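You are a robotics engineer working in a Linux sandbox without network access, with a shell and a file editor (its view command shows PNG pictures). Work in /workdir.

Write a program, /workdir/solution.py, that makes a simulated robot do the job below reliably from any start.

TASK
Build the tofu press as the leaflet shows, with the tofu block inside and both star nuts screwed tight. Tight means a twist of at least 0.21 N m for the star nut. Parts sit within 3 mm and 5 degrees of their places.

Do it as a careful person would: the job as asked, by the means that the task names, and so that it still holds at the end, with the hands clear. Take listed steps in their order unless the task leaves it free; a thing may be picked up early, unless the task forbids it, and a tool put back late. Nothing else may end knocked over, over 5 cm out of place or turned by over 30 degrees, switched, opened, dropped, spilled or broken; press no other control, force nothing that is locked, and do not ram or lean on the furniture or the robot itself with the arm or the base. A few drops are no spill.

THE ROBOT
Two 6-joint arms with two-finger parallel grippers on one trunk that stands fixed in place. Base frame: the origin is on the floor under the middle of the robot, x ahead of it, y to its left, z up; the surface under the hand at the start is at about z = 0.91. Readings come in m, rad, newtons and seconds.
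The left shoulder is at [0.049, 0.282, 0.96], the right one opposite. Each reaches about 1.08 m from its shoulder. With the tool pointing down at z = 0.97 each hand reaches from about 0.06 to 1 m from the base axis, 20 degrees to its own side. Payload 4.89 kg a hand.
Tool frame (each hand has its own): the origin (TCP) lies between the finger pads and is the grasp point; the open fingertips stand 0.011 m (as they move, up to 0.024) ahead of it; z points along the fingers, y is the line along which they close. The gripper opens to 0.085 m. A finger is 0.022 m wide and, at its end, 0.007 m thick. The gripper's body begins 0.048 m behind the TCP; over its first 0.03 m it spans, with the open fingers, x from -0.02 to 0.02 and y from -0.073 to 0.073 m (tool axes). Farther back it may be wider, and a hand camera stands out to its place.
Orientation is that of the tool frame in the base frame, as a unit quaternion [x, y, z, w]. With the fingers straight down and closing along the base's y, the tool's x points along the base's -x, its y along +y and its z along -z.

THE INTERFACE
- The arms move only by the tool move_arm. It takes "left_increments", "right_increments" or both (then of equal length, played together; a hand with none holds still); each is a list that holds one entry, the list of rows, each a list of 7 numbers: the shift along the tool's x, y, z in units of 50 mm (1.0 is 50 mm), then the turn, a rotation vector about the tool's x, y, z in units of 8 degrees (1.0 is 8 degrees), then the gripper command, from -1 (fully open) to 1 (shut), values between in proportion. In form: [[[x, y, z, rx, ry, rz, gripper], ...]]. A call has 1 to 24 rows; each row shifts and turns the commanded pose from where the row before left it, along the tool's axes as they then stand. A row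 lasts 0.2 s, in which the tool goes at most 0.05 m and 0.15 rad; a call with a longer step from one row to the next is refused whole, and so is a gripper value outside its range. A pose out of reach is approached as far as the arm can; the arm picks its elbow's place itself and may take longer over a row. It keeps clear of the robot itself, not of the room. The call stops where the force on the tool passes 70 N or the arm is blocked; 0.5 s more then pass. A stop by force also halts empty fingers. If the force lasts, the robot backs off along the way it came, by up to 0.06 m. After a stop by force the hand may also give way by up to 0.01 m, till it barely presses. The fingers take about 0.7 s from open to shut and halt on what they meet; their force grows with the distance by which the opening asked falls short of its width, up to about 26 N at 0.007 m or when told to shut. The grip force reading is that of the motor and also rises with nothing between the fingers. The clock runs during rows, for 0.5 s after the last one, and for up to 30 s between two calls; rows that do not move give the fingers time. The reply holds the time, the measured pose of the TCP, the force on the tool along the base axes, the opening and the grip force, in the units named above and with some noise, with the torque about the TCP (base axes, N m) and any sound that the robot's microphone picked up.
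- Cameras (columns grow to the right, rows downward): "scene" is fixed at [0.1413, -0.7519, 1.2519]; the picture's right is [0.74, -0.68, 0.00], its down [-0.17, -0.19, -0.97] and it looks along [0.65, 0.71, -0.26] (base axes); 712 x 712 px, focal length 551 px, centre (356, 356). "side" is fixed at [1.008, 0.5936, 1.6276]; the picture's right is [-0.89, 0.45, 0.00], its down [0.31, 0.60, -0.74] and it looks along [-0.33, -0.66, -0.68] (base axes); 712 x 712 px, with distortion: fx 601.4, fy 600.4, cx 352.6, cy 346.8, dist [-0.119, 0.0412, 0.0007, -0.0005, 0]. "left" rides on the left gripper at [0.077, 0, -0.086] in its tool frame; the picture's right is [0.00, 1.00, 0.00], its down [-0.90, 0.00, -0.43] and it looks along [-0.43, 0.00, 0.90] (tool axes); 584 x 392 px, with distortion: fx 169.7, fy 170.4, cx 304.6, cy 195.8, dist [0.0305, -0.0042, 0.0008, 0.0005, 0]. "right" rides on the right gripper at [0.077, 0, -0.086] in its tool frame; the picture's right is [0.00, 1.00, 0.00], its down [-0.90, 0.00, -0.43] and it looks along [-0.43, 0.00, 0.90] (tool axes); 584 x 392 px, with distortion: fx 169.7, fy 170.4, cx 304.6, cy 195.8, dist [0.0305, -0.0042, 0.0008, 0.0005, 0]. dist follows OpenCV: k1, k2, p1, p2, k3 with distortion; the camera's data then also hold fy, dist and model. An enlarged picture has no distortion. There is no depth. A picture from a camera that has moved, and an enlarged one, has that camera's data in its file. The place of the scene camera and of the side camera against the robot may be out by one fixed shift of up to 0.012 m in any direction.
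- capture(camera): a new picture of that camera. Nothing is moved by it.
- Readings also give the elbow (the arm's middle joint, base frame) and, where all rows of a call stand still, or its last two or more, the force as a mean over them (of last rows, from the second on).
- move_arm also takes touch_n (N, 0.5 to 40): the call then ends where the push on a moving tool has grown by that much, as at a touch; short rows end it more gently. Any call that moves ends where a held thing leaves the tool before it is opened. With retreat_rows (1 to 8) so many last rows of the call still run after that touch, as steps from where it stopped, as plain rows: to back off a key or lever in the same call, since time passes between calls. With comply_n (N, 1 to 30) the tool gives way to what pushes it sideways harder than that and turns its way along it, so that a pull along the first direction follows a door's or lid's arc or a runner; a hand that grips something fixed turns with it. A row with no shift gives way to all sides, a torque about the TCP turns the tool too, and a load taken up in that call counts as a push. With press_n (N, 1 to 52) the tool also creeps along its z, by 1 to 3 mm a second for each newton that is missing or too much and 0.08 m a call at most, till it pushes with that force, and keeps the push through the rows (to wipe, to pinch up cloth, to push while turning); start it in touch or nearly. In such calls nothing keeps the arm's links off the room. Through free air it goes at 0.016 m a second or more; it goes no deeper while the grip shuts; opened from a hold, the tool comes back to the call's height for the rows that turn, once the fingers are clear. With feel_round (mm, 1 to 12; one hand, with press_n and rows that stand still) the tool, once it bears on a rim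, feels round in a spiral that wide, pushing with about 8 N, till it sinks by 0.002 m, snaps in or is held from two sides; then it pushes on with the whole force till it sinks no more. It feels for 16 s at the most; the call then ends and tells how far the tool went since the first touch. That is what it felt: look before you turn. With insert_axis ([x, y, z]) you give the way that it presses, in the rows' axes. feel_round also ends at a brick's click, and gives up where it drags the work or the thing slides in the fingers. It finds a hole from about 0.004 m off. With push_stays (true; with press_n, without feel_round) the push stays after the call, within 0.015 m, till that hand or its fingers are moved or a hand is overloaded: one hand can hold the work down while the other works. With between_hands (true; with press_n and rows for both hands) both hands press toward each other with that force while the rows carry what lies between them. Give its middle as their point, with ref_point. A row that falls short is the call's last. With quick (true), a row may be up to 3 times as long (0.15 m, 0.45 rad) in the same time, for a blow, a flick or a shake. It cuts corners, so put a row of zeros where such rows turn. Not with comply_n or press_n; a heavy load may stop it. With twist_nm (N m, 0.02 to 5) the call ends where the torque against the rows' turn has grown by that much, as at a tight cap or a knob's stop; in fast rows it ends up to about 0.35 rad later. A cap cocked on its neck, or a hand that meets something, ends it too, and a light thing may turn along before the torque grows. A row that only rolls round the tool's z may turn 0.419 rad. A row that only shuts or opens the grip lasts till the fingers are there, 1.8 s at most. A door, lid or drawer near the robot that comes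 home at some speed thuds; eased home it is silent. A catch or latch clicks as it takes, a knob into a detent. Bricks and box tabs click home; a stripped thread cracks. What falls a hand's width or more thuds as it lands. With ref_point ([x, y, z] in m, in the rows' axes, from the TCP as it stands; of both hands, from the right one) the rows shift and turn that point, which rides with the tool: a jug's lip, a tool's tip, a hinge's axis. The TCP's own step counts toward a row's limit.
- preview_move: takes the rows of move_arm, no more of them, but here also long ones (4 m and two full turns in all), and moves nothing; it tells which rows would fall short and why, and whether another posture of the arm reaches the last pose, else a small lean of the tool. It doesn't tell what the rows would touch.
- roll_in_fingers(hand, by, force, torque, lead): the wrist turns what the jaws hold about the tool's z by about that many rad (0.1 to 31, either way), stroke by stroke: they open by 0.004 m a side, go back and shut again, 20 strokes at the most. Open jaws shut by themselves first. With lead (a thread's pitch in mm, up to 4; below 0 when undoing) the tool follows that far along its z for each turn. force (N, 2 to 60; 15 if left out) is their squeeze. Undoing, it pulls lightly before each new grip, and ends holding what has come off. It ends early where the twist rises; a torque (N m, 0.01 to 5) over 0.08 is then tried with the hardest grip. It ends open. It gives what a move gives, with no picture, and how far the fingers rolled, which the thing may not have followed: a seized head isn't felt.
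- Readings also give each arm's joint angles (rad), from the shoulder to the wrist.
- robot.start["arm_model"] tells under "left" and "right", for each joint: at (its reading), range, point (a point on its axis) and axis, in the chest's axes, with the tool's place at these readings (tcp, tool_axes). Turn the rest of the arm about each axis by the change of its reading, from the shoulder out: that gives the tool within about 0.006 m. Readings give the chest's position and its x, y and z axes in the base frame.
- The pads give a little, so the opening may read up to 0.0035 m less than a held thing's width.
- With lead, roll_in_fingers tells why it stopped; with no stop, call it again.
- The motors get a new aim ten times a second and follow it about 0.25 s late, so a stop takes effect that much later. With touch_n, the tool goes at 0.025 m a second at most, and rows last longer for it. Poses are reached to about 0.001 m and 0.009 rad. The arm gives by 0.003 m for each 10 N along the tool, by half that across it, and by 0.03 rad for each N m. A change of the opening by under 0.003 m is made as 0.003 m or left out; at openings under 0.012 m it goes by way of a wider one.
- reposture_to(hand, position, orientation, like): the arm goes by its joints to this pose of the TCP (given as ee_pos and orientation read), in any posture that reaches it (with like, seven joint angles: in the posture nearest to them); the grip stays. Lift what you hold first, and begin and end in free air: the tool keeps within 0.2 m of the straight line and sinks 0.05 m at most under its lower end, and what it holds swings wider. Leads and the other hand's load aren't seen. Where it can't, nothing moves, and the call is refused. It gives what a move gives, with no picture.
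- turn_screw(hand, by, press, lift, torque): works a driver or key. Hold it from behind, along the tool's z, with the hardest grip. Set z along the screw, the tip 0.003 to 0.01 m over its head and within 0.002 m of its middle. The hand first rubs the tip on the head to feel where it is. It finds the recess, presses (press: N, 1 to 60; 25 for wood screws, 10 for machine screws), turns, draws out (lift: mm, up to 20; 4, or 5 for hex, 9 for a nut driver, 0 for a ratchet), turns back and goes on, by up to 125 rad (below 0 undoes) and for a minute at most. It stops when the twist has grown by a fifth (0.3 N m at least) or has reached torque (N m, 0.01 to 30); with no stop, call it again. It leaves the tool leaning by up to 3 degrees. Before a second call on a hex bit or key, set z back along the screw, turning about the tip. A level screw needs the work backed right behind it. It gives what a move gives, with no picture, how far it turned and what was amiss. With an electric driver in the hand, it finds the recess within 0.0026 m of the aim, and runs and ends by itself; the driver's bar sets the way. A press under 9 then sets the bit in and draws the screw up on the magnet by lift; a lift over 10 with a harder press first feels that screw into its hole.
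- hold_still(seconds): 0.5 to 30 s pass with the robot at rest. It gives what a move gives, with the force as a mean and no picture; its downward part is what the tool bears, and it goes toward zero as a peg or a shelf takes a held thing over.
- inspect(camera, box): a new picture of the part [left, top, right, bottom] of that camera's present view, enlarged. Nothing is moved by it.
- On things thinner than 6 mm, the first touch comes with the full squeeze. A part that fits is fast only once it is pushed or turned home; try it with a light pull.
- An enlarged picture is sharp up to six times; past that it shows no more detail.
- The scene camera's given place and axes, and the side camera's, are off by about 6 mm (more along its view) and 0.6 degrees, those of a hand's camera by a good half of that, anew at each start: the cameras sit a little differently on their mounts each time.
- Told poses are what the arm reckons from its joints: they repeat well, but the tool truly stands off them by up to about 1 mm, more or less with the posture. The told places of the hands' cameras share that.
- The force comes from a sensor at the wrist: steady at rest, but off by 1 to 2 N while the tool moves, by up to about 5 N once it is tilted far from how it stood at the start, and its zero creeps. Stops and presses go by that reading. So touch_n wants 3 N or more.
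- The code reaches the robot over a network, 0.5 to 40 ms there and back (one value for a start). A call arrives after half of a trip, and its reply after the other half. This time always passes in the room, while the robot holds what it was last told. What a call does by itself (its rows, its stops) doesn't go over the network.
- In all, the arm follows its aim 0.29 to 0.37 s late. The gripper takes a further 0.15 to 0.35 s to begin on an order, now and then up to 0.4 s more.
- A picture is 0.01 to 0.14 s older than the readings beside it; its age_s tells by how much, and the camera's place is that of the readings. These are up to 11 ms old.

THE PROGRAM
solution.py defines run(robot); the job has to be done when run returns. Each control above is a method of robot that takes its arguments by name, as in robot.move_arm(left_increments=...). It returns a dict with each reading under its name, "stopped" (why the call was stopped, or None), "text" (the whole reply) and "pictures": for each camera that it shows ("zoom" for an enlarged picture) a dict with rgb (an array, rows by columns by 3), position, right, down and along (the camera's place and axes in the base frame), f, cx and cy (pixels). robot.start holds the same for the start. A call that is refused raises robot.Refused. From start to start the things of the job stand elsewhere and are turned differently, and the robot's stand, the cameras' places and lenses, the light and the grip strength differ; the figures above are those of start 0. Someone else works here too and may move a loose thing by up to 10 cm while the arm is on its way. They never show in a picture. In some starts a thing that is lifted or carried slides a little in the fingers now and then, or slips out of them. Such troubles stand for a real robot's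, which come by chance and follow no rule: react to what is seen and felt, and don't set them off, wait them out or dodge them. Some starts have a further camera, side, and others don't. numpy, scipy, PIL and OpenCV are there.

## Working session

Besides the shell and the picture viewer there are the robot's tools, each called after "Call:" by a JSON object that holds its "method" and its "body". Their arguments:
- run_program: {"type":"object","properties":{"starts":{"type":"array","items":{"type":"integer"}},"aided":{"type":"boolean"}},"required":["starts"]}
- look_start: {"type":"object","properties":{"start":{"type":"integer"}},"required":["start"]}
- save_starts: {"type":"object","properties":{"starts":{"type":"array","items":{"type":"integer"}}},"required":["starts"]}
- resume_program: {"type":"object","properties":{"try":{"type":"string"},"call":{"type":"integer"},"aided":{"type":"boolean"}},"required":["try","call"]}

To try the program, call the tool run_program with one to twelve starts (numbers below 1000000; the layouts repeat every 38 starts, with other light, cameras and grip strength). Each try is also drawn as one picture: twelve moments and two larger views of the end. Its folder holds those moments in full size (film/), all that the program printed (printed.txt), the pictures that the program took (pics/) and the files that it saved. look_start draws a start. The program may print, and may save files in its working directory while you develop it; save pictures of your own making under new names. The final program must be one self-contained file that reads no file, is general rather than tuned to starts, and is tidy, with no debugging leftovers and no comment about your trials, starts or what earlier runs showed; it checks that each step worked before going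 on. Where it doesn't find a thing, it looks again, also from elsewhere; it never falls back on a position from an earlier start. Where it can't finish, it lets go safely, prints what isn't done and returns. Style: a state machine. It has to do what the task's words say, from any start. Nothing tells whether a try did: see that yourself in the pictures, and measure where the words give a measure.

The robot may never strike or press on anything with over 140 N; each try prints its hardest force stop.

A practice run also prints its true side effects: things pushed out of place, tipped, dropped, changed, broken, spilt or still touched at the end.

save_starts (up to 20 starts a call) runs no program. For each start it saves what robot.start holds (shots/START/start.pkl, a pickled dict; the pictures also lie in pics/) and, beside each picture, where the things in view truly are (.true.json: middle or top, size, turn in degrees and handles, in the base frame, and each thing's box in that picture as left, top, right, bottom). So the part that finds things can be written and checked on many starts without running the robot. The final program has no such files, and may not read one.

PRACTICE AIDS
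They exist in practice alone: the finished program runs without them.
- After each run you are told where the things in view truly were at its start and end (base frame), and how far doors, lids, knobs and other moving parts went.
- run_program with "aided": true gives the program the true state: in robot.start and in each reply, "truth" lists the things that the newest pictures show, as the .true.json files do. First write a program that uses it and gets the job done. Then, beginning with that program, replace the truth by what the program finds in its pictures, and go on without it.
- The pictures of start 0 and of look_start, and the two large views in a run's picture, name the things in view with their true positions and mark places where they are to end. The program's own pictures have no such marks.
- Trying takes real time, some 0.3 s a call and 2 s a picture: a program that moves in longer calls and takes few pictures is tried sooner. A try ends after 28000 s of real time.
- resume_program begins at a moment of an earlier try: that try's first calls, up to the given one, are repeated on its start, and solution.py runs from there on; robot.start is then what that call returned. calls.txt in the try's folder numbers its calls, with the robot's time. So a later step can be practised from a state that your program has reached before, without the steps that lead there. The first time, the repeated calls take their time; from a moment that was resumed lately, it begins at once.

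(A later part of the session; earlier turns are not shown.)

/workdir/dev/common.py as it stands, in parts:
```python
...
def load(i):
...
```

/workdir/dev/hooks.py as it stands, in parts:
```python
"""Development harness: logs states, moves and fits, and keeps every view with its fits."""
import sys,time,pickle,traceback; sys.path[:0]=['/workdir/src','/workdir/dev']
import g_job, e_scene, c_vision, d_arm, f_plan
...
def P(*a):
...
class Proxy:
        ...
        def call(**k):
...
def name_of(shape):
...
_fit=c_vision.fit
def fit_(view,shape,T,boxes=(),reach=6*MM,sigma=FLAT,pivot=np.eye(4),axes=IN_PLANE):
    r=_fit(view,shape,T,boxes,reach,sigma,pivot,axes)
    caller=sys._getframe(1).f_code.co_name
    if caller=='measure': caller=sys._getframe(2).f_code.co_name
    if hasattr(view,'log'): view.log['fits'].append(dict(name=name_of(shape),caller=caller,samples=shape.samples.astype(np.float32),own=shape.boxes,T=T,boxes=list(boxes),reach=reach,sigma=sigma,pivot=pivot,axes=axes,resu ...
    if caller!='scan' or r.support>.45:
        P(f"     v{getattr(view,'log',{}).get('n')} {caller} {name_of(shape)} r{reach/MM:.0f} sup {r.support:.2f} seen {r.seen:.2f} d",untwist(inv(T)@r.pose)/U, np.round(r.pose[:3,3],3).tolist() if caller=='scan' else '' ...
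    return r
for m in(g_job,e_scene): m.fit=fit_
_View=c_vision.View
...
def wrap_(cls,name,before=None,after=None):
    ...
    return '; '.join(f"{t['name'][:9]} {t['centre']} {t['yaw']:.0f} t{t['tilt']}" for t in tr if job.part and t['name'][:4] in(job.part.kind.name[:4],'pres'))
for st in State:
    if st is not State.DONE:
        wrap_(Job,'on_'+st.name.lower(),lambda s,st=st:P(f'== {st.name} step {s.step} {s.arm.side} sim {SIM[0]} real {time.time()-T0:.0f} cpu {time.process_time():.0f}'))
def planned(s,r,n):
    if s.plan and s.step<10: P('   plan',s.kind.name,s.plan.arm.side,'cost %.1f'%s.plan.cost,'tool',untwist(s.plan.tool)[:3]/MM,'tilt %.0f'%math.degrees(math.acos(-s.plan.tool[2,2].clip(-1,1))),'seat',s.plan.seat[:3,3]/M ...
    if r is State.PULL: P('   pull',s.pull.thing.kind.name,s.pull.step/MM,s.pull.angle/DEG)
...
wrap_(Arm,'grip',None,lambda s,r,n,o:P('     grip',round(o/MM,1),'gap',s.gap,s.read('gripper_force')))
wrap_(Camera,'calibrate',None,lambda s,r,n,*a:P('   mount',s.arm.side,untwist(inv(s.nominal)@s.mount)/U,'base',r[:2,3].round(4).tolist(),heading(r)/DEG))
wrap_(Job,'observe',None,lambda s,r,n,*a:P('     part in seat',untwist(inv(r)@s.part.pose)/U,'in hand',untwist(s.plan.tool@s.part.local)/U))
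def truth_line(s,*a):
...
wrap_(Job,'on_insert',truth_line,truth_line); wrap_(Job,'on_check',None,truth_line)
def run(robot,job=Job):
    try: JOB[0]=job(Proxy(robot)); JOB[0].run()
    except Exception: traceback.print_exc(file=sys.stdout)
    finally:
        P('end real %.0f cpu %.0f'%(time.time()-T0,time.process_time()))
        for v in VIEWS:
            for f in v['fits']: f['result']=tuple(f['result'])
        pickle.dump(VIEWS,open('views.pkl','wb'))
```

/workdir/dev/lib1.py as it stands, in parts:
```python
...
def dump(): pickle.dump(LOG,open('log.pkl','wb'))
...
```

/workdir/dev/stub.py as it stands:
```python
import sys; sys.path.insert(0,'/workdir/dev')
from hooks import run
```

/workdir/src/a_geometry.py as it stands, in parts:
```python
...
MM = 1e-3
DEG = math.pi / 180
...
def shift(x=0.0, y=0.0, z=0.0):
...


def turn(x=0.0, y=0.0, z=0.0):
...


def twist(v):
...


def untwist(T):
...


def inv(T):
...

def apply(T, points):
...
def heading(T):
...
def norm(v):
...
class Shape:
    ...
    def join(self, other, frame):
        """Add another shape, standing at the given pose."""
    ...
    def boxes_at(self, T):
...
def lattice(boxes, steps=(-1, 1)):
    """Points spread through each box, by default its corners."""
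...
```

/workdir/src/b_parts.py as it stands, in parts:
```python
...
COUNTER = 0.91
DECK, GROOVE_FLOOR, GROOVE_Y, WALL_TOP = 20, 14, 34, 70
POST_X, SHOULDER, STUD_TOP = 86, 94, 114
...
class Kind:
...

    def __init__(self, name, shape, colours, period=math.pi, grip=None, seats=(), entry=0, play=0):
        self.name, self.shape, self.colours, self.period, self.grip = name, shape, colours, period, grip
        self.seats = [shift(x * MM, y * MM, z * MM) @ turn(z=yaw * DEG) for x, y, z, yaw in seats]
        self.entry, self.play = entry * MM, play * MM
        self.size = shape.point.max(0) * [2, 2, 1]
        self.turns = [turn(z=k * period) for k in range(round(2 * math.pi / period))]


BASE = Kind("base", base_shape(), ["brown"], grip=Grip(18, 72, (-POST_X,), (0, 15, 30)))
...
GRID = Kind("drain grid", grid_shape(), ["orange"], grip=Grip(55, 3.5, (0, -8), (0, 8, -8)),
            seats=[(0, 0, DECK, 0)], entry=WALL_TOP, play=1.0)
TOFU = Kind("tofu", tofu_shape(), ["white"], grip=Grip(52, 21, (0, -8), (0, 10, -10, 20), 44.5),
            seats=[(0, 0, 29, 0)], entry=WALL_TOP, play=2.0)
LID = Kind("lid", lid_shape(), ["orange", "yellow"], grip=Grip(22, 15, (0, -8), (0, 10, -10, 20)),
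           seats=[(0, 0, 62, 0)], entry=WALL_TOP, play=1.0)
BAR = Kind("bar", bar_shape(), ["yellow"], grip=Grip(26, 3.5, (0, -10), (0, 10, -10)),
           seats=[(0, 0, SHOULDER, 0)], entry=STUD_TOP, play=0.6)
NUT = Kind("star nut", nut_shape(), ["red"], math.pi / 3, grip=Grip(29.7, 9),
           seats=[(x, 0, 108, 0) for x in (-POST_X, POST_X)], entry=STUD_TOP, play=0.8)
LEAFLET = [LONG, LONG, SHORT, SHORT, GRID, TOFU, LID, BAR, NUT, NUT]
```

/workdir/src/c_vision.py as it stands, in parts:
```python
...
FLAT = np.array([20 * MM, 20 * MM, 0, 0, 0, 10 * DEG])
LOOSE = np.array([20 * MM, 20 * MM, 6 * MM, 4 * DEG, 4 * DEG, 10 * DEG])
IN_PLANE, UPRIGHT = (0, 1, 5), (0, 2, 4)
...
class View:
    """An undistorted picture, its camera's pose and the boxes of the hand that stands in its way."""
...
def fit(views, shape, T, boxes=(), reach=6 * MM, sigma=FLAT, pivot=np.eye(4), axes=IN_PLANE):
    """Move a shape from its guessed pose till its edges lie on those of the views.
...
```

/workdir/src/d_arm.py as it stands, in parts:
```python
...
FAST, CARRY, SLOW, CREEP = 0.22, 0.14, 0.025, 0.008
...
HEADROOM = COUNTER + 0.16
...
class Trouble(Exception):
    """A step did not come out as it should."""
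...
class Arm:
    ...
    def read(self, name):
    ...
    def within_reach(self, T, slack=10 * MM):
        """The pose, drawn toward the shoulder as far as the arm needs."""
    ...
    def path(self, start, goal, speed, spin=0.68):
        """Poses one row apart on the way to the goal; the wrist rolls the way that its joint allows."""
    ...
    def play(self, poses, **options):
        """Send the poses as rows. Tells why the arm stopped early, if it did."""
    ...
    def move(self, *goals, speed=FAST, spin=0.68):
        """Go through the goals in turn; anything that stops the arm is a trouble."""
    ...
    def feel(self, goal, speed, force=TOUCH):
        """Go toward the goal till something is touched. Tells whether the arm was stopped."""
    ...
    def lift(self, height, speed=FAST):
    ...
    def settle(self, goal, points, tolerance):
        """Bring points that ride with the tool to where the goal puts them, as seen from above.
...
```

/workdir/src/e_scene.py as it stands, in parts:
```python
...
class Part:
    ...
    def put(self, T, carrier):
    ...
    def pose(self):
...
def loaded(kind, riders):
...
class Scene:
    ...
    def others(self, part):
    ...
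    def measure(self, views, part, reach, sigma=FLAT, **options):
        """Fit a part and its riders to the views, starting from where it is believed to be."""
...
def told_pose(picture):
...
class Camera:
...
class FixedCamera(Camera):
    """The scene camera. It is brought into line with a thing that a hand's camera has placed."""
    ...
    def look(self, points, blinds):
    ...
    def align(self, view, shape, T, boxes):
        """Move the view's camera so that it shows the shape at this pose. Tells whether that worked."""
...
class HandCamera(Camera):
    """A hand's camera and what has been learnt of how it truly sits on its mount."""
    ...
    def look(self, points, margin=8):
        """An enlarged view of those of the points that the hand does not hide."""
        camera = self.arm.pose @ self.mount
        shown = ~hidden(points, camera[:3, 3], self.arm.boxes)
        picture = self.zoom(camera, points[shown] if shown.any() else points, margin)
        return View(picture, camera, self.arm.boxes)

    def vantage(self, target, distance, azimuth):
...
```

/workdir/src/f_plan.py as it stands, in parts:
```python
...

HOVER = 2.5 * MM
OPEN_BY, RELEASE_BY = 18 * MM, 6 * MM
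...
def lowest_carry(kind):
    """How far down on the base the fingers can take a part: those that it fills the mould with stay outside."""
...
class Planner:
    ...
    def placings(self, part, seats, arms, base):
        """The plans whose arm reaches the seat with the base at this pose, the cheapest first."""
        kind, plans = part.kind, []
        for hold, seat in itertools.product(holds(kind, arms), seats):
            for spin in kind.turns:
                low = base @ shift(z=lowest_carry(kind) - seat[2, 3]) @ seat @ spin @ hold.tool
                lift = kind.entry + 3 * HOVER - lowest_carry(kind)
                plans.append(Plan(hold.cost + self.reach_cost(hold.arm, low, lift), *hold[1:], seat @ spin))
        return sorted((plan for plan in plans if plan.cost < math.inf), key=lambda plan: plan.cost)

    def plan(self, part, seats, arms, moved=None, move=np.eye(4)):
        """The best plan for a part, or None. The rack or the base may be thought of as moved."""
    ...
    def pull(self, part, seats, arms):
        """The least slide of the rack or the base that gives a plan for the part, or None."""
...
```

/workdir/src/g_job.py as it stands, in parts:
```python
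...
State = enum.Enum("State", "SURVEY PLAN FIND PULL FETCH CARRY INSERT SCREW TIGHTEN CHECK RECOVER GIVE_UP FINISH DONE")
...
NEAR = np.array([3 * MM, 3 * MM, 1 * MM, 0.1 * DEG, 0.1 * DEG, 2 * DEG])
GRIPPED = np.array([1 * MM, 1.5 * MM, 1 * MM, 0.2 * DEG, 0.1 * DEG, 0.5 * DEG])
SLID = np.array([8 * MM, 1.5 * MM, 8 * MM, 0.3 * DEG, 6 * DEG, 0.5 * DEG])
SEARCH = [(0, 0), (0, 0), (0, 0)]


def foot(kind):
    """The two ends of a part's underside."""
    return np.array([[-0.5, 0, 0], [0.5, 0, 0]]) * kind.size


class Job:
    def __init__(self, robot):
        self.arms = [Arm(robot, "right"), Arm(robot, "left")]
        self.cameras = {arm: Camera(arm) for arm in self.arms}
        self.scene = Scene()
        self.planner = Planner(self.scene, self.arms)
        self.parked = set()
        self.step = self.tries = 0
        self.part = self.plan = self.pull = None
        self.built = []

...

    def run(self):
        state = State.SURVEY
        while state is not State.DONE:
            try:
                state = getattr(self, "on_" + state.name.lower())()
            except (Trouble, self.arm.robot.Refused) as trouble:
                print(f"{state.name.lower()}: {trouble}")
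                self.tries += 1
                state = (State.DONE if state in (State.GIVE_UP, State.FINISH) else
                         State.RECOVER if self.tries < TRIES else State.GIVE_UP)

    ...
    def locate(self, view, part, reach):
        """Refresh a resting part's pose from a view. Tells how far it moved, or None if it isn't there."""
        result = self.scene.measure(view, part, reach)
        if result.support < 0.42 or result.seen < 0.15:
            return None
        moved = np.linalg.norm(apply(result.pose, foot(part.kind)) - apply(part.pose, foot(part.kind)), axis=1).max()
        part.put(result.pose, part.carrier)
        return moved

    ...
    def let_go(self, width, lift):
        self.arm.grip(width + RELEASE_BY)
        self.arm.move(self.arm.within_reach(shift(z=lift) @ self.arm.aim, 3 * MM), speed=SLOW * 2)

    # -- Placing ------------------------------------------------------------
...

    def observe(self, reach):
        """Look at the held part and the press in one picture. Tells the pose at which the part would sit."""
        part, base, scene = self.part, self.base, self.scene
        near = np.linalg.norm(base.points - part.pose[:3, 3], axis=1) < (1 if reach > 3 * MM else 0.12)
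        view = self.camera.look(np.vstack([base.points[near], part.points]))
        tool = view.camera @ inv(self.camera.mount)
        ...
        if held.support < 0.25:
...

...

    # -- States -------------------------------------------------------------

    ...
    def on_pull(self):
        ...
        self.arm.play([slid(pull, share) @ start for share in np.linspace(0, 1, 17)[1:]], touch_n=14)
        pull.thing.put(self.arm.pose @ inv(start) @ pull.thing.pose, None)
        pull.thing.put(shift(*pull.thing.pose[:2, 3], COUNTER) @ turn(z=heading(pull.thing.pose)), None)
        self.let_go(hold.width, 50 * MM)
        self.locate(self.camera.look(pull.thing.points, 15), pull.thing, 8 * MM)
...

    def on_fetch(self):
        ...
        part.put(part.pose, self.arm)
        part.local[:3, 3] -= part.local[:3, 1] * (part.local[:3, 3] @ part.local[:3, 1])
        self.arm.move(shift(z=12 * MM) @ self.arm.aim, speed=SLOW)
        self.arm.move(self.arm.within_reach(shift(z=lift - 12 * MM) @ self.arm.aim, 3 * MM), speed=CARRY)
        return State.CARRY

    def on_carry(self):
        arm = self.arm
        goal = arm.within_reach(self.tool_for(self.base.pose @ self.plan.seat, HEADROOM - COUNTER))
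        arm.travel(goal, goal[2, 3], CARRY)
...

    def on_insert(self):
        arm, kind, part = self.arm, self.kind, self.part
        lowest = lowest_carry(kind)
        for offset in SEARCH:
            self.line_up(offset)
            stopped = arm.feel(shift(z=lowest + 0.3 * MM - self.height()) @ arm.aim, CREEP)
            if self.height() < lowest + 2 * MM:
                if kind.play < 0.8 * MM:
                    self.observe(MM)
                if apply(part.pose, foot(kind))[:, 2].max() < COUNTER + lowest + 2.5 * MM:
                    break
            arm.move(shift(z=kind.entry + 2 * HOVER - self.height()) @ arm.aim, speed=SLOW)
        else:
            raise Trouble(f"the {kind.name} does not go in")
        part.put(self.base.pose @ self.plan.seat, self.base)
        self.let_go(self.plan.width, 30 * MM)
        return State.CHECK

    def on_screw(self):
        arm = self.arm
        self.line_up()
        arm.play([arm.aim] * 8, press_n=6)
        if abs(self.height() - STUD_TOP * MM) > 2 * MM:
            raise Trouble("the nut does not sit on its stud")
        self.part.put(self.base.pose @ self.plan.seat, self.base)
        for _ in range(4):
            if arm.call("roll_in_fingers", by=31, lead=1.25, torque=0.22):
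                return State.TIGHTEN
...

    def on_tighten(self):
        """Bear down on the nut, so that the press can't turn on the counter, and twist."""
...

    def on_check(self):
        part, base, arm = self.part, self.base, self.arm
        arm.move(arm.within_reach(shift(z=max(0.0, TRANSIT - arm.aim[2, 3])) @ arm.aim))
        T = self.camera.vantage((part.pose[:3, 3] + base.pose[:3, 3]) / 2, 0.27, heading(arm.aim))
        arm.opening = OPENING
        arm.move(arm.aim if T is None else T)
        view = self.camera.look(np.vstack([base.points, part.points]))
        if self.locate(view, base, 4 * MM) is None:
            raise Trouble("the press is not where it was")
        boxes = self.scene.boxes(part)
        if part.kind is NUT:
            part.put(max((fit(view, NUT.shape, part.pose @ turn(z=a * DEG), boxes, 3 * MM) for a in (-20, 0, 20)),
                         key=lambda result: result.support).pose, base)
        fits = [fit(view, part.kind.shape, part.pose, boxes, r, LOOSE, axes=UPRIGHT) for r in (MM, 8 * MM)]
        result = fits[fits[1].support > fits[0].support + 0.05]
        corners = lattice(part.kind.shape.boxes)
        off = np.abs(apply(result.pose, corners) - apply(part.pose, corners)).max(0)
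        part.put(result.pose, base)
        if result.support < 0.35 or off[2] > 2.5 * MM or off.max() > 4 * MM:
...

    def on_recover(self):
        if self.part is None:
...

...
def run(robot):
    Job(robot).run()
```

```bash
cd /workdir && python - <<'E'
s=open('src/e_scene.py').read()
s=s.replace('''        return View(picture, camera, self.arm.boxes)
''','''        camera = told_pose(picture) @ inv(self.nominal) @ self.mount
        return View(picture, camera, self.arm.boxes)
''')
open('src/e_scene.py','w').write(s)

s=open('src/g_job.py').read()
s=s.replace('''GRIPPED = np.array([1 * MM, 1.5 * MM, 1 * MM, 0.2 * DEG, 0.1 * DEG, 0.5 * DEG])
SLID = np.array([8 * MM, 1.5 * MM, 8 * MM, 0.3 * DEG, 6 * DEG, 0.5 * DEG])
SEARCH = [(0, 0), (0, 0), (0, 0)]
''','''GRIPPED = np.array([1.5 * MM, 1 * MM, 1.5 * MM, 0.3 * DEG, 0.4 * DEG, 0.4 * DEG])
SLID = np.array([8 * MM, 1 * MM, 8 * MM, 0.3 * DEG, 6 * DEG, 0.4 * DEG])
SEATED = np.array([1 * MM, 1 * MM, 1 * MM, 0.5 * DEG, 0.5 * DEG, 1 * DEG])
SEARCH = [(0, 0), (0, 0), (1, 0), (-1, 0), (0, 1), (0, -1)]
''')
s=s.replace('''def foot(kind):
    """The two ends of a part's underside."""
    return np.array([[-0.5, 0, 0], [0.5, 0, 0]]) * kind.size
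''','''def foot(kind):
    """The two ends of a part's underside."""
    return np.array([[-0.5, 0, 0], [0.5, 0, 0]]) * kind.size


def on_counter(T):
    return shift(*T[:2, 3], COUNTER) @ turn(z=heading(T))


def refit(views, shape, T, boxes, near, far, **options):
    """Fit a shape as it is expected to stand, unless the views speak clearly for a larger move."""
    small, large = (fit(views, shape, T, boxes, reach, sigma, axes=UPRIGHT, **options)
                    for reach, sigma in ((MM, near), (10 * MM, far)))
    return large if large.support > small.support + (0.03 if len(views) > 1 else 0.08) else small
''')
s=s.replace('''        self.cameras = {arm: Camera(arm) for arm in self.arms}
''','''        self.cameras = {arm: HandCamera(arm) for arm in self.arms}
        self.watcher = FixedCamera(robot)
''')
s=s.replace("result = self.scene.measure(view, part, reach)","result = self.scene.measure([view], part, reach)")
s=s.replace('''        self.arm.move(self.arm.within_reach(shift(z=lift) @ self.arm.aim, 3 * MM), speed=SLOW * 2)
''','''        self.arm.lift(lift, 2 * SLOW)
''')
a=s.index('    def observe(self'); b=s.index('    # -- States')
s=s[:a]+'''    def watch(self, reach):
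        """Look at the press and the part from the hand and from the side, and refresh the press's pose."""
        part, base, scene = self.part, self.base, self.scene
        points = np.vstack([base.points, part.points])
        views = [self.camera.look(points), self.watcher.look(points, self.arm.boxes)]
        base.put(on_counter(base.pose), None)
        shape = loaded(BASE, [(other.kind, other.local) for other in self.built])
        boxes = part.kind.shape.boxes_at(part.pose) + [box for other in scene.others(base)
                                                       for box in other.kind.shape.boxes_at(other.pose)]
        press = fit(views[:1], shape, base.pose, boxes, reach, NEAR)
        if press.support < 0.35:
            raise Trouble("the press is not where it was")
        base.put(press.pose, None)
        return views if self.watcher.align(views[1], shape, base.pose, boxes) else views[:1]

    def observe(self, reach):
        """Refresh the press's pose and the way that the part sits in the fingers."""
        part, tool = self.part, self.plan.tool
        views = self.watch(reach)
        pads = shift(*tool[:3, 3]) @ turn(z=heading(tool))
        slide = untwist(inv(pads) @ tool @ part.local @ pads) * [1, 0, 1, 0, 1, 0]
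        start = self.arm.pose @ inv(tool) @ pads @ twist(slide) @ inv(pads)
        held = refit(views, part.kind.shape, start, self.scene.boxes(part), GRIPPED, SLID, pivot=pads)
        if held.support < 0.3:
            raise Trouble(f"the {part.kind.name} is not in the fingers")
        part.put(held.pose, self.arm)

    def tool_for(self, height, offset=(0, 0)):
        """The tool's pose that holds the part over its seat, its underside at this height on the base."""
        seat = self.plan.seat
        return self.base.pose @ shift(z=height - seat[2, 3]) @ seat @ shift(*offset) @ inv(self.part.local)

    def heights(self):
        """How high on the base the two ends of the part's underside are."""
        return apply(inv(self.base.pose) @ self.part.pose, foot(self.kind))[:, 2]

    def line_up(self, offset=(0, 0)):
        """Hover just over the entry, as exactly as the pictures and the arm allow."""
        arm, kind = self.arm, self.kind
        for _ in range(3):
            if self.heights().min() > kind.entry + 5 * HOVER:
                arm.move(self.tool_for(kind.entry + 4 * HOVER), speed=CARRY)
            if arm.feel(self.tool_for(kind.entry + HOVER, offset), SLOW):
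                arm.lift(3 * HOVER, SLOW)
            self.observe(3 * MM)
            error = untwist(inv(arm.pose) @ self.tool_for(kind.entry + HOVER, offset))
            if norm(error[:3]) < 2.5 * MM and norm(error[3:]) < 1 * DEG:
                break
        arm.settle(self.tool_for(kind.entry + HOVER, offset), apply(self.part.local, foot(kind)), kind.play)

'''+s[b:]
s=s.replace('''        pull.thing.put(self.arm.pose @ inv(start) @ pull.thing.pose, None)
        pull.thing.put(shift(*pull.thing.pose[:2, 3], COUNTER) @ turn(z=heading(pull.thing.pose)), None)
''','''        pull.thing.put(on_counter(self.arm.pose @ inv(start) @ pull.thing.pose), None)
''')
s=s.replace('''        part.local[:3, 3] -= part.local[:3, 1] * (part.local[:3, 3] @ part.local[:3, 1])
        self.arm.move(shift(z=12 * MM) @ self.arm.aim, speed=SLOW)
        self.arm.move(self.arm.within_reach(shift(z=lift - 12 * MM) @ self.arm.aim, 3 * MM), speed=CARRY)
''','''        self.arm.lift(12 * MM, SLOW)
        self.arm.lift(lift - 12 * MM, CARRY)
''')
s=s.replace("goal = arm.within_reach(self.tool_for(self.base.pose @ self.plan.seat, HEADROOM - COUNTER))","goal = arm.within_reach(self.tool_for(HEADROOM - COUNTER))")
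a=s.index('    def on_insert(self'); b=s.index('    def on_tighten(')
s=s[:a]+'''    def on_insert(self):
        arm, kind, part = self.arm, self.kind, self.part
        lowest = lowest_carry(kind)
        for offset in SEARCH:
            self.line_up(np.multiply(offset, 0.9 * MM))
            arm.feel(shift(z=lowest - self.heights().mean()) @ arm.aim, CREEP, kind.push)
            self.observe(2 * MM)
            if self.heights().max() < lowest + 2.5 * MM:
                part.put(self.base.pose @ self.plan.seat, self.base)
                self.let_go(self.plan.width, 30 * MM)
                return State.CHECK
            arm.lift(kind.entry + 2 * HOVER - self.heights().min(), SLOW)
        raise Trouble(f"the {kind.name} does not go in")

    def on_screw(self):
        arm = self.arm
        self.line_up()
        arm.play([arm.aim] * 8, press_n=6)
        if abs(self.heights().mean() - STUD_TOP * MM) > 2.5 * MM:
            raise Trouble("the nut does not sit on its stud")
        self.part.put(self.base.pose @ self.plan.seat, self.base)
        for _ in range(4):
            if arm.call("roll_in_fingers", by=31, lead=1.25, torque=0.22):
                return State.TIGHTEN
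        raise Trouble("the nut turns without coming down")

'''+s[b:]
a=s.index('    def on_check(self'); b=s.index('    def on_recover(')
s=s[:a]+'''    def on_check(self):
        part, base = self.part, self.base
        views = self.watch(5 * MM)
        boxes = self.scene.boxes(part)
        if part.kind is NUT:
            part.put(max((fit(views, NUT.shape, part.pose @ turn(z=a * DEG), boxes, 3 * MM) for a in (-20, 0, 20)),
                         key=lambda result: result.support).pose, base)
        result = refit(views, part.kind.shape, part.pose, boxes, SEATED, LOOSE)
        corners = lattice(part.kind.shape.boxes)
        off = np.abs(apply(result.pose, corners) - apply(part.pose, corners)).max(0)
        if result.support < 0.35 or off[2] > 2.5 * MM or off.max() > 4 * MM:
            part.put(result.pose, base)
            raise Trouble(f"the {part.kind.name} does not sit in its place")
        self.built.append(part)
        self.step, self.tries = self.step + 1, 0
        return State.PLAN

'''+s[b:]
open('src/g_job.py','w').write(s)

s=open('src/f_plan.py').read()
s=s.replace("HOVER = 2.5 * MM","HOVER = 3.5 * MM").replace("lift = kind.entry + 3 * HOVER - lowest_carry(kind)","lift = kind.entry + 2 * HOVER - lowest_carry(kind)")
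open('src/f_plan.py','w').write(s)

s=open('src/b_parts.py').read()
s=s.replace("seats=(), entry=0, play=0):","seats=(), entry=0, play=0, push=8):")
s=s.replace("self.entry, self.play = entry * MM, play * MM","self.entry, self.play, self.push = entry * MM, play * MM, push")
s=s.replace("seats=[(0, 0, 29, 0)], entry=WALL_TOP, play=2.0)","seats=[(0, 0, 29, 0)], entry=WALL_TOP, play=1.0, push=3)")
s=s.replace("seats=[(0, 0, 62, 0)], entry=WALL_TOP, play=1.0)","seats=[(0, 0, 62, 0)], entry=WALL_TOP, play=0.6, push=4)")
s=s.replace("seats=[(0, 0, DECK, 0)], entry=WALL_TOP, play=1.0)","seats=[(0, 0, DECK, 0)], entry=WALL_TOP, play=0.4)")
s=s.replace("entry=STUD_TOP, play=0.6)","entry=STUD_TOP, play=0.5)").replace("entry=STUD_TOP, play=0.8)","entry=STUD_TOP, play=0.5)")
open('src/b_parts.py','w').write(s)

s=open('dev/hooks.py').read()
a=s.index('def fit_('); b=s.index('for m in(g_job,e_scene)')
s=s[:a]+'''def fit_(views,shape,T,boxes=(),reach=6*MM,sigma=FLAT,pivot=np.eye(4),axes=IN_PLANE):
    r=_fit(views,shape,T,boxes,reach,sigma,pivot,axes)
    f=sys._getframe(1)
    while f.f_code.co_name in('measure','<genexpr>','refit'): f=f.f_back
    caller=f.f_code.co_name
    for view in views:
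        if hasattr(view,'log'): view.log['fits'].append(dict(name=name_of(shape),caller=caller,samples=shape.samples.astype(np.float32),own=shape.boxes,T=T,boxes=list(boxes),reach=reach,sigma=sigma,pivot=pivot,axes=axes,result=r,camera=view.camera))
    if caller!='scan' or r.support>.45:
        P(f"     v{'+'.join(str(v.log['n']) for v in views)} {caller} {name_of(shape)} r{reach/MM:.0f} sup {r.support:.2f} seen {r.seen:.2f} d",untwist(inv(T)@r.pose)/U, np.round(r.pose[:3,3],3).tolist() if caller=='scan' else '')
    return r
'''+s[b:]
s=s.replace("wrap_(Camera,'calibrate'","wrap_(HandCamera,'calibrate'")
s=s.replace("untwist(inv(r)@s.part.pose)/U,'in hand'","untwist(inv(s.base.pose@s.plan.seat)@s.part.pose)/U,'in hand'")
a=s.index('for st in State:'); b=s.index('def planned')
s=s[:a]+'''KINDS={k.name:k for k in vars(g_job).values() if isinstance(k,Kind)}
class Saver(pickle.Pickler):
    def persistent_id(s,o):
        if isinstance(o,Kind): return o.name
        if isinstance(o,Proxy): return 'robot'
        if isinstance(o,dict) and 'left_ee_pos' in o: return 'reading'
def entering(s,st):
    P(f'== {st.name} step {s.step} {s.arm.side} sim {SIM[0]} real {time.time()-T0:.0f} cpu {time.process_time():.0f}')
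    os.makedirs('states',exist_ok=True); Saver(open(f'states/{CALLS[0]}.pkl','wb')).dump((s,st.name,CALLS[0]))
for st in State:
    if st is not State.DONE: wrap_(Job,'on_'+st.name.lower(),lambda s,st=st:entering(s,st))
def restore(path,robot):
    class Loader(pickle.Unpickler):
        def persistent_load(s,k): return robot if k=='robot' else robot.start if k=='reading' else KINDS[k]
    job,name,CALLS[0]=Loader(open(path,'rb')).load(); return job,State[name]
'''+s[b:]
s=s.replace("import sys,time,pickle,traceback;","import sys,os,time,pickle,traceback;")
s=s.replace('''def run(robot,job=Job):
    try: JOB[0]=job(Proxy(robot)); JOB[0].run()''','''def run(robot,job=Job,resume=None):
    try:
        if resume: JOB[0],state=restore(resume,Proxy(robot)); JOB[0].__class__=job
        else: JOB[0],state=job(Proxy(robot)),State.SURVEY
        JOB[0].run(state)''')
open('dev/hooks.py','w').write(s)
s=open('src/g_job.py').read()
s=s.replace('''    def run(self):
        state = State.SURVEY
''','''    def run(self, state):
''').replace("Job(robot).run()","Job(robot).run(State.SURVEY)")
open('src/g_job.py','w').write(s)
E
cp dev/stub.py solution.py; cd /tmp && python -c "
import sys; sys.path.insert(0,'/workdir/dev')
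import hooks; print(hooks.KINDS)"; df -h /workdir | tail -1; du -sh /workdir/runs
```

```text
{'base': <b_parts.Kind object at 0x7f03a82734d0>, 'rack': <b_parts.Kind object at 0x7f03a6bfc410>, 'long board': <b_parts.Kind object at 0x7f03a6bfc690>, 'short board': <b_parts.Kind object at 0x7f03a712d810>, 'drain grid': <b_parts.Kind object at 0x7f03a712da70>, 'tofu': <b_parts.Kind object at 0x7f03a79a3650>, 'lid': <b_parts.Kind object at 0x7f03a79de8b0>, 'bar': <b_parts.Kind object at 0x7f03a79dead0>, 'star nut': <b_parts.Kind object at 0x7f03a6bf8450>}
/dev/vda        252G  3.0G   79G   4% /
1.1G	/workdir/runs
```

Call:
{"method": "run_program", "body": {"starts": [33,28,9,22], "aided": true}}

```text
start 33: the program ran to its end; ended at 670 s after 260 calls; force stops 0; side effects: none; picture: runs/025_start33/film.png
truly, at the start (base frame, m): press base middle [0.608, -0.014, 0.967], turned 46.0 degrees; long mould board middle [0.755, 0.133, 0.943], turned -133.0 degrees; short mould board middle [0.691, 0.194, 0.94], turned -133.0 degrees; long mould board middle [0.787, 0.103, 0.943], turned -133.0 degrees; short mould board middle [0.723, 0.164, 0.94], turned -133.0 degrees; drain grid middle [0.391, -0.247, 0.914], turned -151.0 degrees; tofu block middle [0.395, -0.04, 0.931], turned -131.0 degrees; pressing lid middle [0.462, -0.141, 0.926], turned -37.0 degrees; press bar middle [0.515, 0.108, 0.917], turned -135.0 degrees; star nut middle [0.357, -0.146, 0.921], turned 142.0 degrees; star nut middle [0.291, -0.166, 0.921], turned 150.0 degrees; trivet middle [0.566, -0.325, 0.919], turned -135.0 degrees; measuring jug middle [0.728, -0.162, 0.982], turned -105.0 degrees; tofu dish middle [0.395, -0.04, 0.915], turned -131.0 degrees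; press leaflet middle [0.803, -0.423, 1.043], turned -135.0 degrees
truly, at the end (base frame, m): press base middle [0.602, -0.011, 0.967], turned 43.0 degrees; long mould board middle [0.625, -0.035, 0.952], turned -137.0 degrees; short mould board middle [0.565, -0.045, 0.955], turned 133.0 degrees; long mould board middle [0.579, 0.014, 0.952], turned -137.0 degrees; short mould board middle [0.639, 0.024, 0.955], turned 133.0 degrees; drain grid middle [0.602, -0.01, 0.934], turned -137.0 degrees; tofu block middle [0.602, -0.012, 0.955], turned -136.0 degrees; pressing lid middle [0.601, -0.01, 0.988], turned 44.0 degrees; press bar middle [0.603, -0.011, 1.011], turned -137.0 degrees; star nut middle [0.665, 0.048, 1.029], turned -180.0 degrees; star nut middle [0.54, -0.07, 1.029], turned -175.0 degrees
truly, parts that move: kitchen scale tare button slides from 0 (shut) to 2 (open) mm: -0 at the start, -0 to -0 on the way, -0 at the end; dial turns from 0 (shut) to 355 (open) degrees: 0 at the start, 0 to 0 on the way, 0 at the end
The press is built.

start 28: the program ran to its end; ended at 703 s after 295 calls; force stops 0; side effects: none; picture: runs/025_start28/film.png
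truly, at the start (base frame, m): press base middle [0.752, 0.156, 0.967], turned -141.0 degrees; long mould board middle [0.918, 0.348, 0.943], turned -137.0 degrees; short mould board middle [0.859, 0.413, 0.94], turned -137.0 degrees; long mould board middle [0.948, 0.316, 0.943], turned -137.0 degrees; short mould board middle [0.888, 0.381, 0.94], turned -137.0 degrees; drain grid middle [0.571, -0.117, 0.914], turned 58.0 degrees; tofu block middle [0.547, 0.081, 0.931], turned -148.0 degrees; pressing lid middle [0.639, 0.014, 0.926], turned -148.0 degrees; press bar middle [0.654, 0.233, 0.917], turned 59.0 degrees; star nut middle [0.418, -0.036, 0.921], turned -93.0 degrees; star nut middle [0.515, -0.046, 0.921], turned 108.0 degrees; tofu dish middle [0.547, 0.081, 0.915], turned -148.0 degrees; trivet middle [0.707, -0.184, 0.919], turned -135.0 degrees; board rack middle [0.903, 0.364, 0.916], turned -137.0 degrees; measuring jug middle [0.87, -0.021, 0.982], turned -105.0 degrees
truly, at the end (base frame, m): press base middle [0.751, 0.156, 0.967], turned -141.0 degrees; long mould board middle [0.772, 0.13, 0.952], turned -141.0 degrees; short mould board middle [0.711, 0.124, 0.955], turned 129.0 degrees; long mould board middle [0.729, 0.182, 0.952], turned -141.0 degrees; short mould board middle [0.79, 0.188, 0.955], turned 129.0 degrees; drain grid middle [0.751, 0.156, 0.934], turned 39.0 degrees; tofu block middle [0.748, 0.155, 0.955], turned -140.0 degrees; pressing lid middle [0.75, 0.156, 0.988], turned -141.0 degrees; press bar middle [0.751, 0.156, 1.011], turned 39.0 degrees; star nut middle [0.684, 0.102, 1.029], turned -5.0 degrees; star nut middle [0.818, 0.21, 1.029], turned 173.0 degrees
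truly, parts that move: kitchen scale tare button slides from 0 (shut) to 2 (open) mm: -0 at the start, -0 to -0 on the way, -0 at the end
The press is built.

start 9: the program ran to its end; ended at 253 s after 147 calls; force stops 0; side effects: tp tofu is still touched; picture: runs/025_start9/film.png
truly, at the start (base frame, m): press base middle [0.625, 0.039, 0.967], turned -134.0 degrees; long mould board middle [0.752, 0.227, 0.943], turned -131.0 degrees; short mould board middle [0.686, 0.285, 0.94], turned -131.0 degrees; long mould board middle [0.785, 0.198, 0.943], turned -131.0 degrees; short mould board middle [0.719, 0.256, 0.94], turned -131.0 degrees; drain grid middle [0.431, -0.22, 0.914], turned 67.0 degrees; tofu block middle [0.428, -0.034, 0.931], turned -133.0 degrees; pressing lid middle [0.519, -0.132, 0.926], turned 55.0 degrees; press bar middle [0.539, 0.11, 0.917], turned -143.0 degrees; star nut middle [0.316, -0.111, 0.921], turned -125.0 degrees; star nut middle [0.37, -0.137, 0.921], turned -41.0 degrees; tofu dish middle [0.428, -0.034, 0.915], turned -133.0 degrees; trivet middle [0.601, -0.29, 0.919], turned -135.0 degrees; measuring jug middle [0.764, -0.127, 0.982], turned -105.0 degrees; board rack middle [0.736, 0.241, 0.916], turned -131.0 degrees
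truly, at the end (base frame, m): press base middle [0.625, 0.039, 0.967], turned -134.0 degrees; long mould board middle [0.649, 0.016, 0.952], turned -134.0 degrees; short mould board middle [0.589, 0.003, 0.955], turned 136.0 degrees; long mould board middle [0.6, 0.063, 0.952], turned -134.0 degrees; short mould board middle [0.659, 0.076, 0.955], turned 136.0 degrees; drain grid middle [0.625, 0.039, 0.934], turned 46.0 degrees; tofu block middle [0.626, 0.038, 1.087], turned -134.0 degrees; pressing lid middle [0.519, -0.132, 0.926], turned 55.0 degrees; press bar middle [0.539, 0.11, 0.917], turned -143.0 degrees; star nut middle [0.316, -0.111, 0.921], turned -125.0 degrees; star nut middle [0.37, -0.137, 0.921], turned -41.0 degrees; measuring jug middle [0.764, -0.127, 0.982], turned -105.0 degrees; kitchen scale tare button middle [0.812, 0.043, 0.929], slid to -0.0 (shut 0.0, open 0.002); tofu dish middle [0.428, -0.034, 0.915], turned -133.0 degrees; board rack middle [0.736, 0.241, 0.917], turned -131.0 degrees; kitchen scale middle [0.912, 0.021, 0.919], turned -135.0 degrees
truly, parts that move: kitchen scale tare button slides from 0 (shut) to 2 (open) mm: -0 at the start, -0 to -0 on the way, -0 at the end
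carry: the tofu is not in the fingers
Not done: tofu, lid, bar, star nut, star nut

start 22: the program ran to its end; ended at 161 s after 93 calls; force stops 0; side effects: none; picture: runs/025_start22/film.png
truly, at the start (base frame, m): press base middle [0.641, 0.021, 0.967], turned -139.0 degrees; long mould board middle [0.787, 0.193, 0.943], turned -127.0 degrees; short mould board middle [0.717, 0.245, 0.94], turned -127.0 degrees; long mould board middle [0.823, 0.167, 0.943], turned -127.0 degrees; short mould board middle [0.752, 0.219, 0.94], turned -127.0 degrees; drain grid middle [0.43, -0.235, 0.914], turned -78.0 degrees; tofu block middle [0.408, -0.024, 0.931], turned -135.0 degrees; pressing lid middle [0.467, -0.119, 0.926], turned 151.0 degrees; press bar middle [0.537, 0.137, 0.917], turned -135.0 degrees; star nut middle [0.331, -0.102, 0.921], turned -58.0 degrees; star nut middle [0.374, -0.144, 0.921], turned 39.0 degrees; tofu dish middle [0.408, -0.024, 0.915], turned -135.0 degrees; board rack middle [0.77, 0.206, 0.916], turned -127.0 degrees; trivet middle [0.601, -0.29, 0.919], turned -135.0 degrees
truly, at the end (base frame, m): press base middle [0.641, 0.021, 0.967], turned -139.0 degrees; long mould board middle [0.619, 0.047, 0.952], turned -139.0 degrees; short mould board middle [0.718, 0.242, 0.94], turned -127.0 degrees; long mould board middle [0.663, -0.005, 0.952], turned -139.0 degrees; short mould board middle [0.679, 0.055, 0.955], turned 131.0 degrees; drain grid middle [0.43, -0.235, 0.914], turned -78.0 degrees; tofu block middle [0.408, -0.024, 0.931], turned -135.0 degrees; pressing lid middle [0.467, -0.119, 0.926], turned 151.0 degrees; press bar middle [0.537, 0.137, 0.917], turned -135.0 degrees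; star nut middle [0.331, -0.102, 0.921], turned -58.0 degrees; star nut middle [0.374, -0.144, 0.921], turned 39.0 degrees; board rack middle [0.769, 0.207, 0.917], turned -127.0 degrees; lid middle [0.998, 0.221, 1.093], turned -135.0 degrees; kitchen scale tare button middle [0.812, 0.043, 0.929], slid to -0.0 (shut 0.0, open 0.002); soy sauce bottle middle [0.998, 0.221, 1.004], turned -135.0 degrees; kitchen scale middle [0.912, 0.021, 0.919], turned -135.0 degrees
truly, parts that move: kitchen scale tare button slides from 0 (shut) to 2 (open) mm: -0 at the start, -0 to -0 on the way, -0 at the end
carry: stopped in row 7 (right hand): the held thing left the tool; the commanded pose is now the measured one
Not done: short board, drain grid, tofu, lid, bar, star nut, star nut
```

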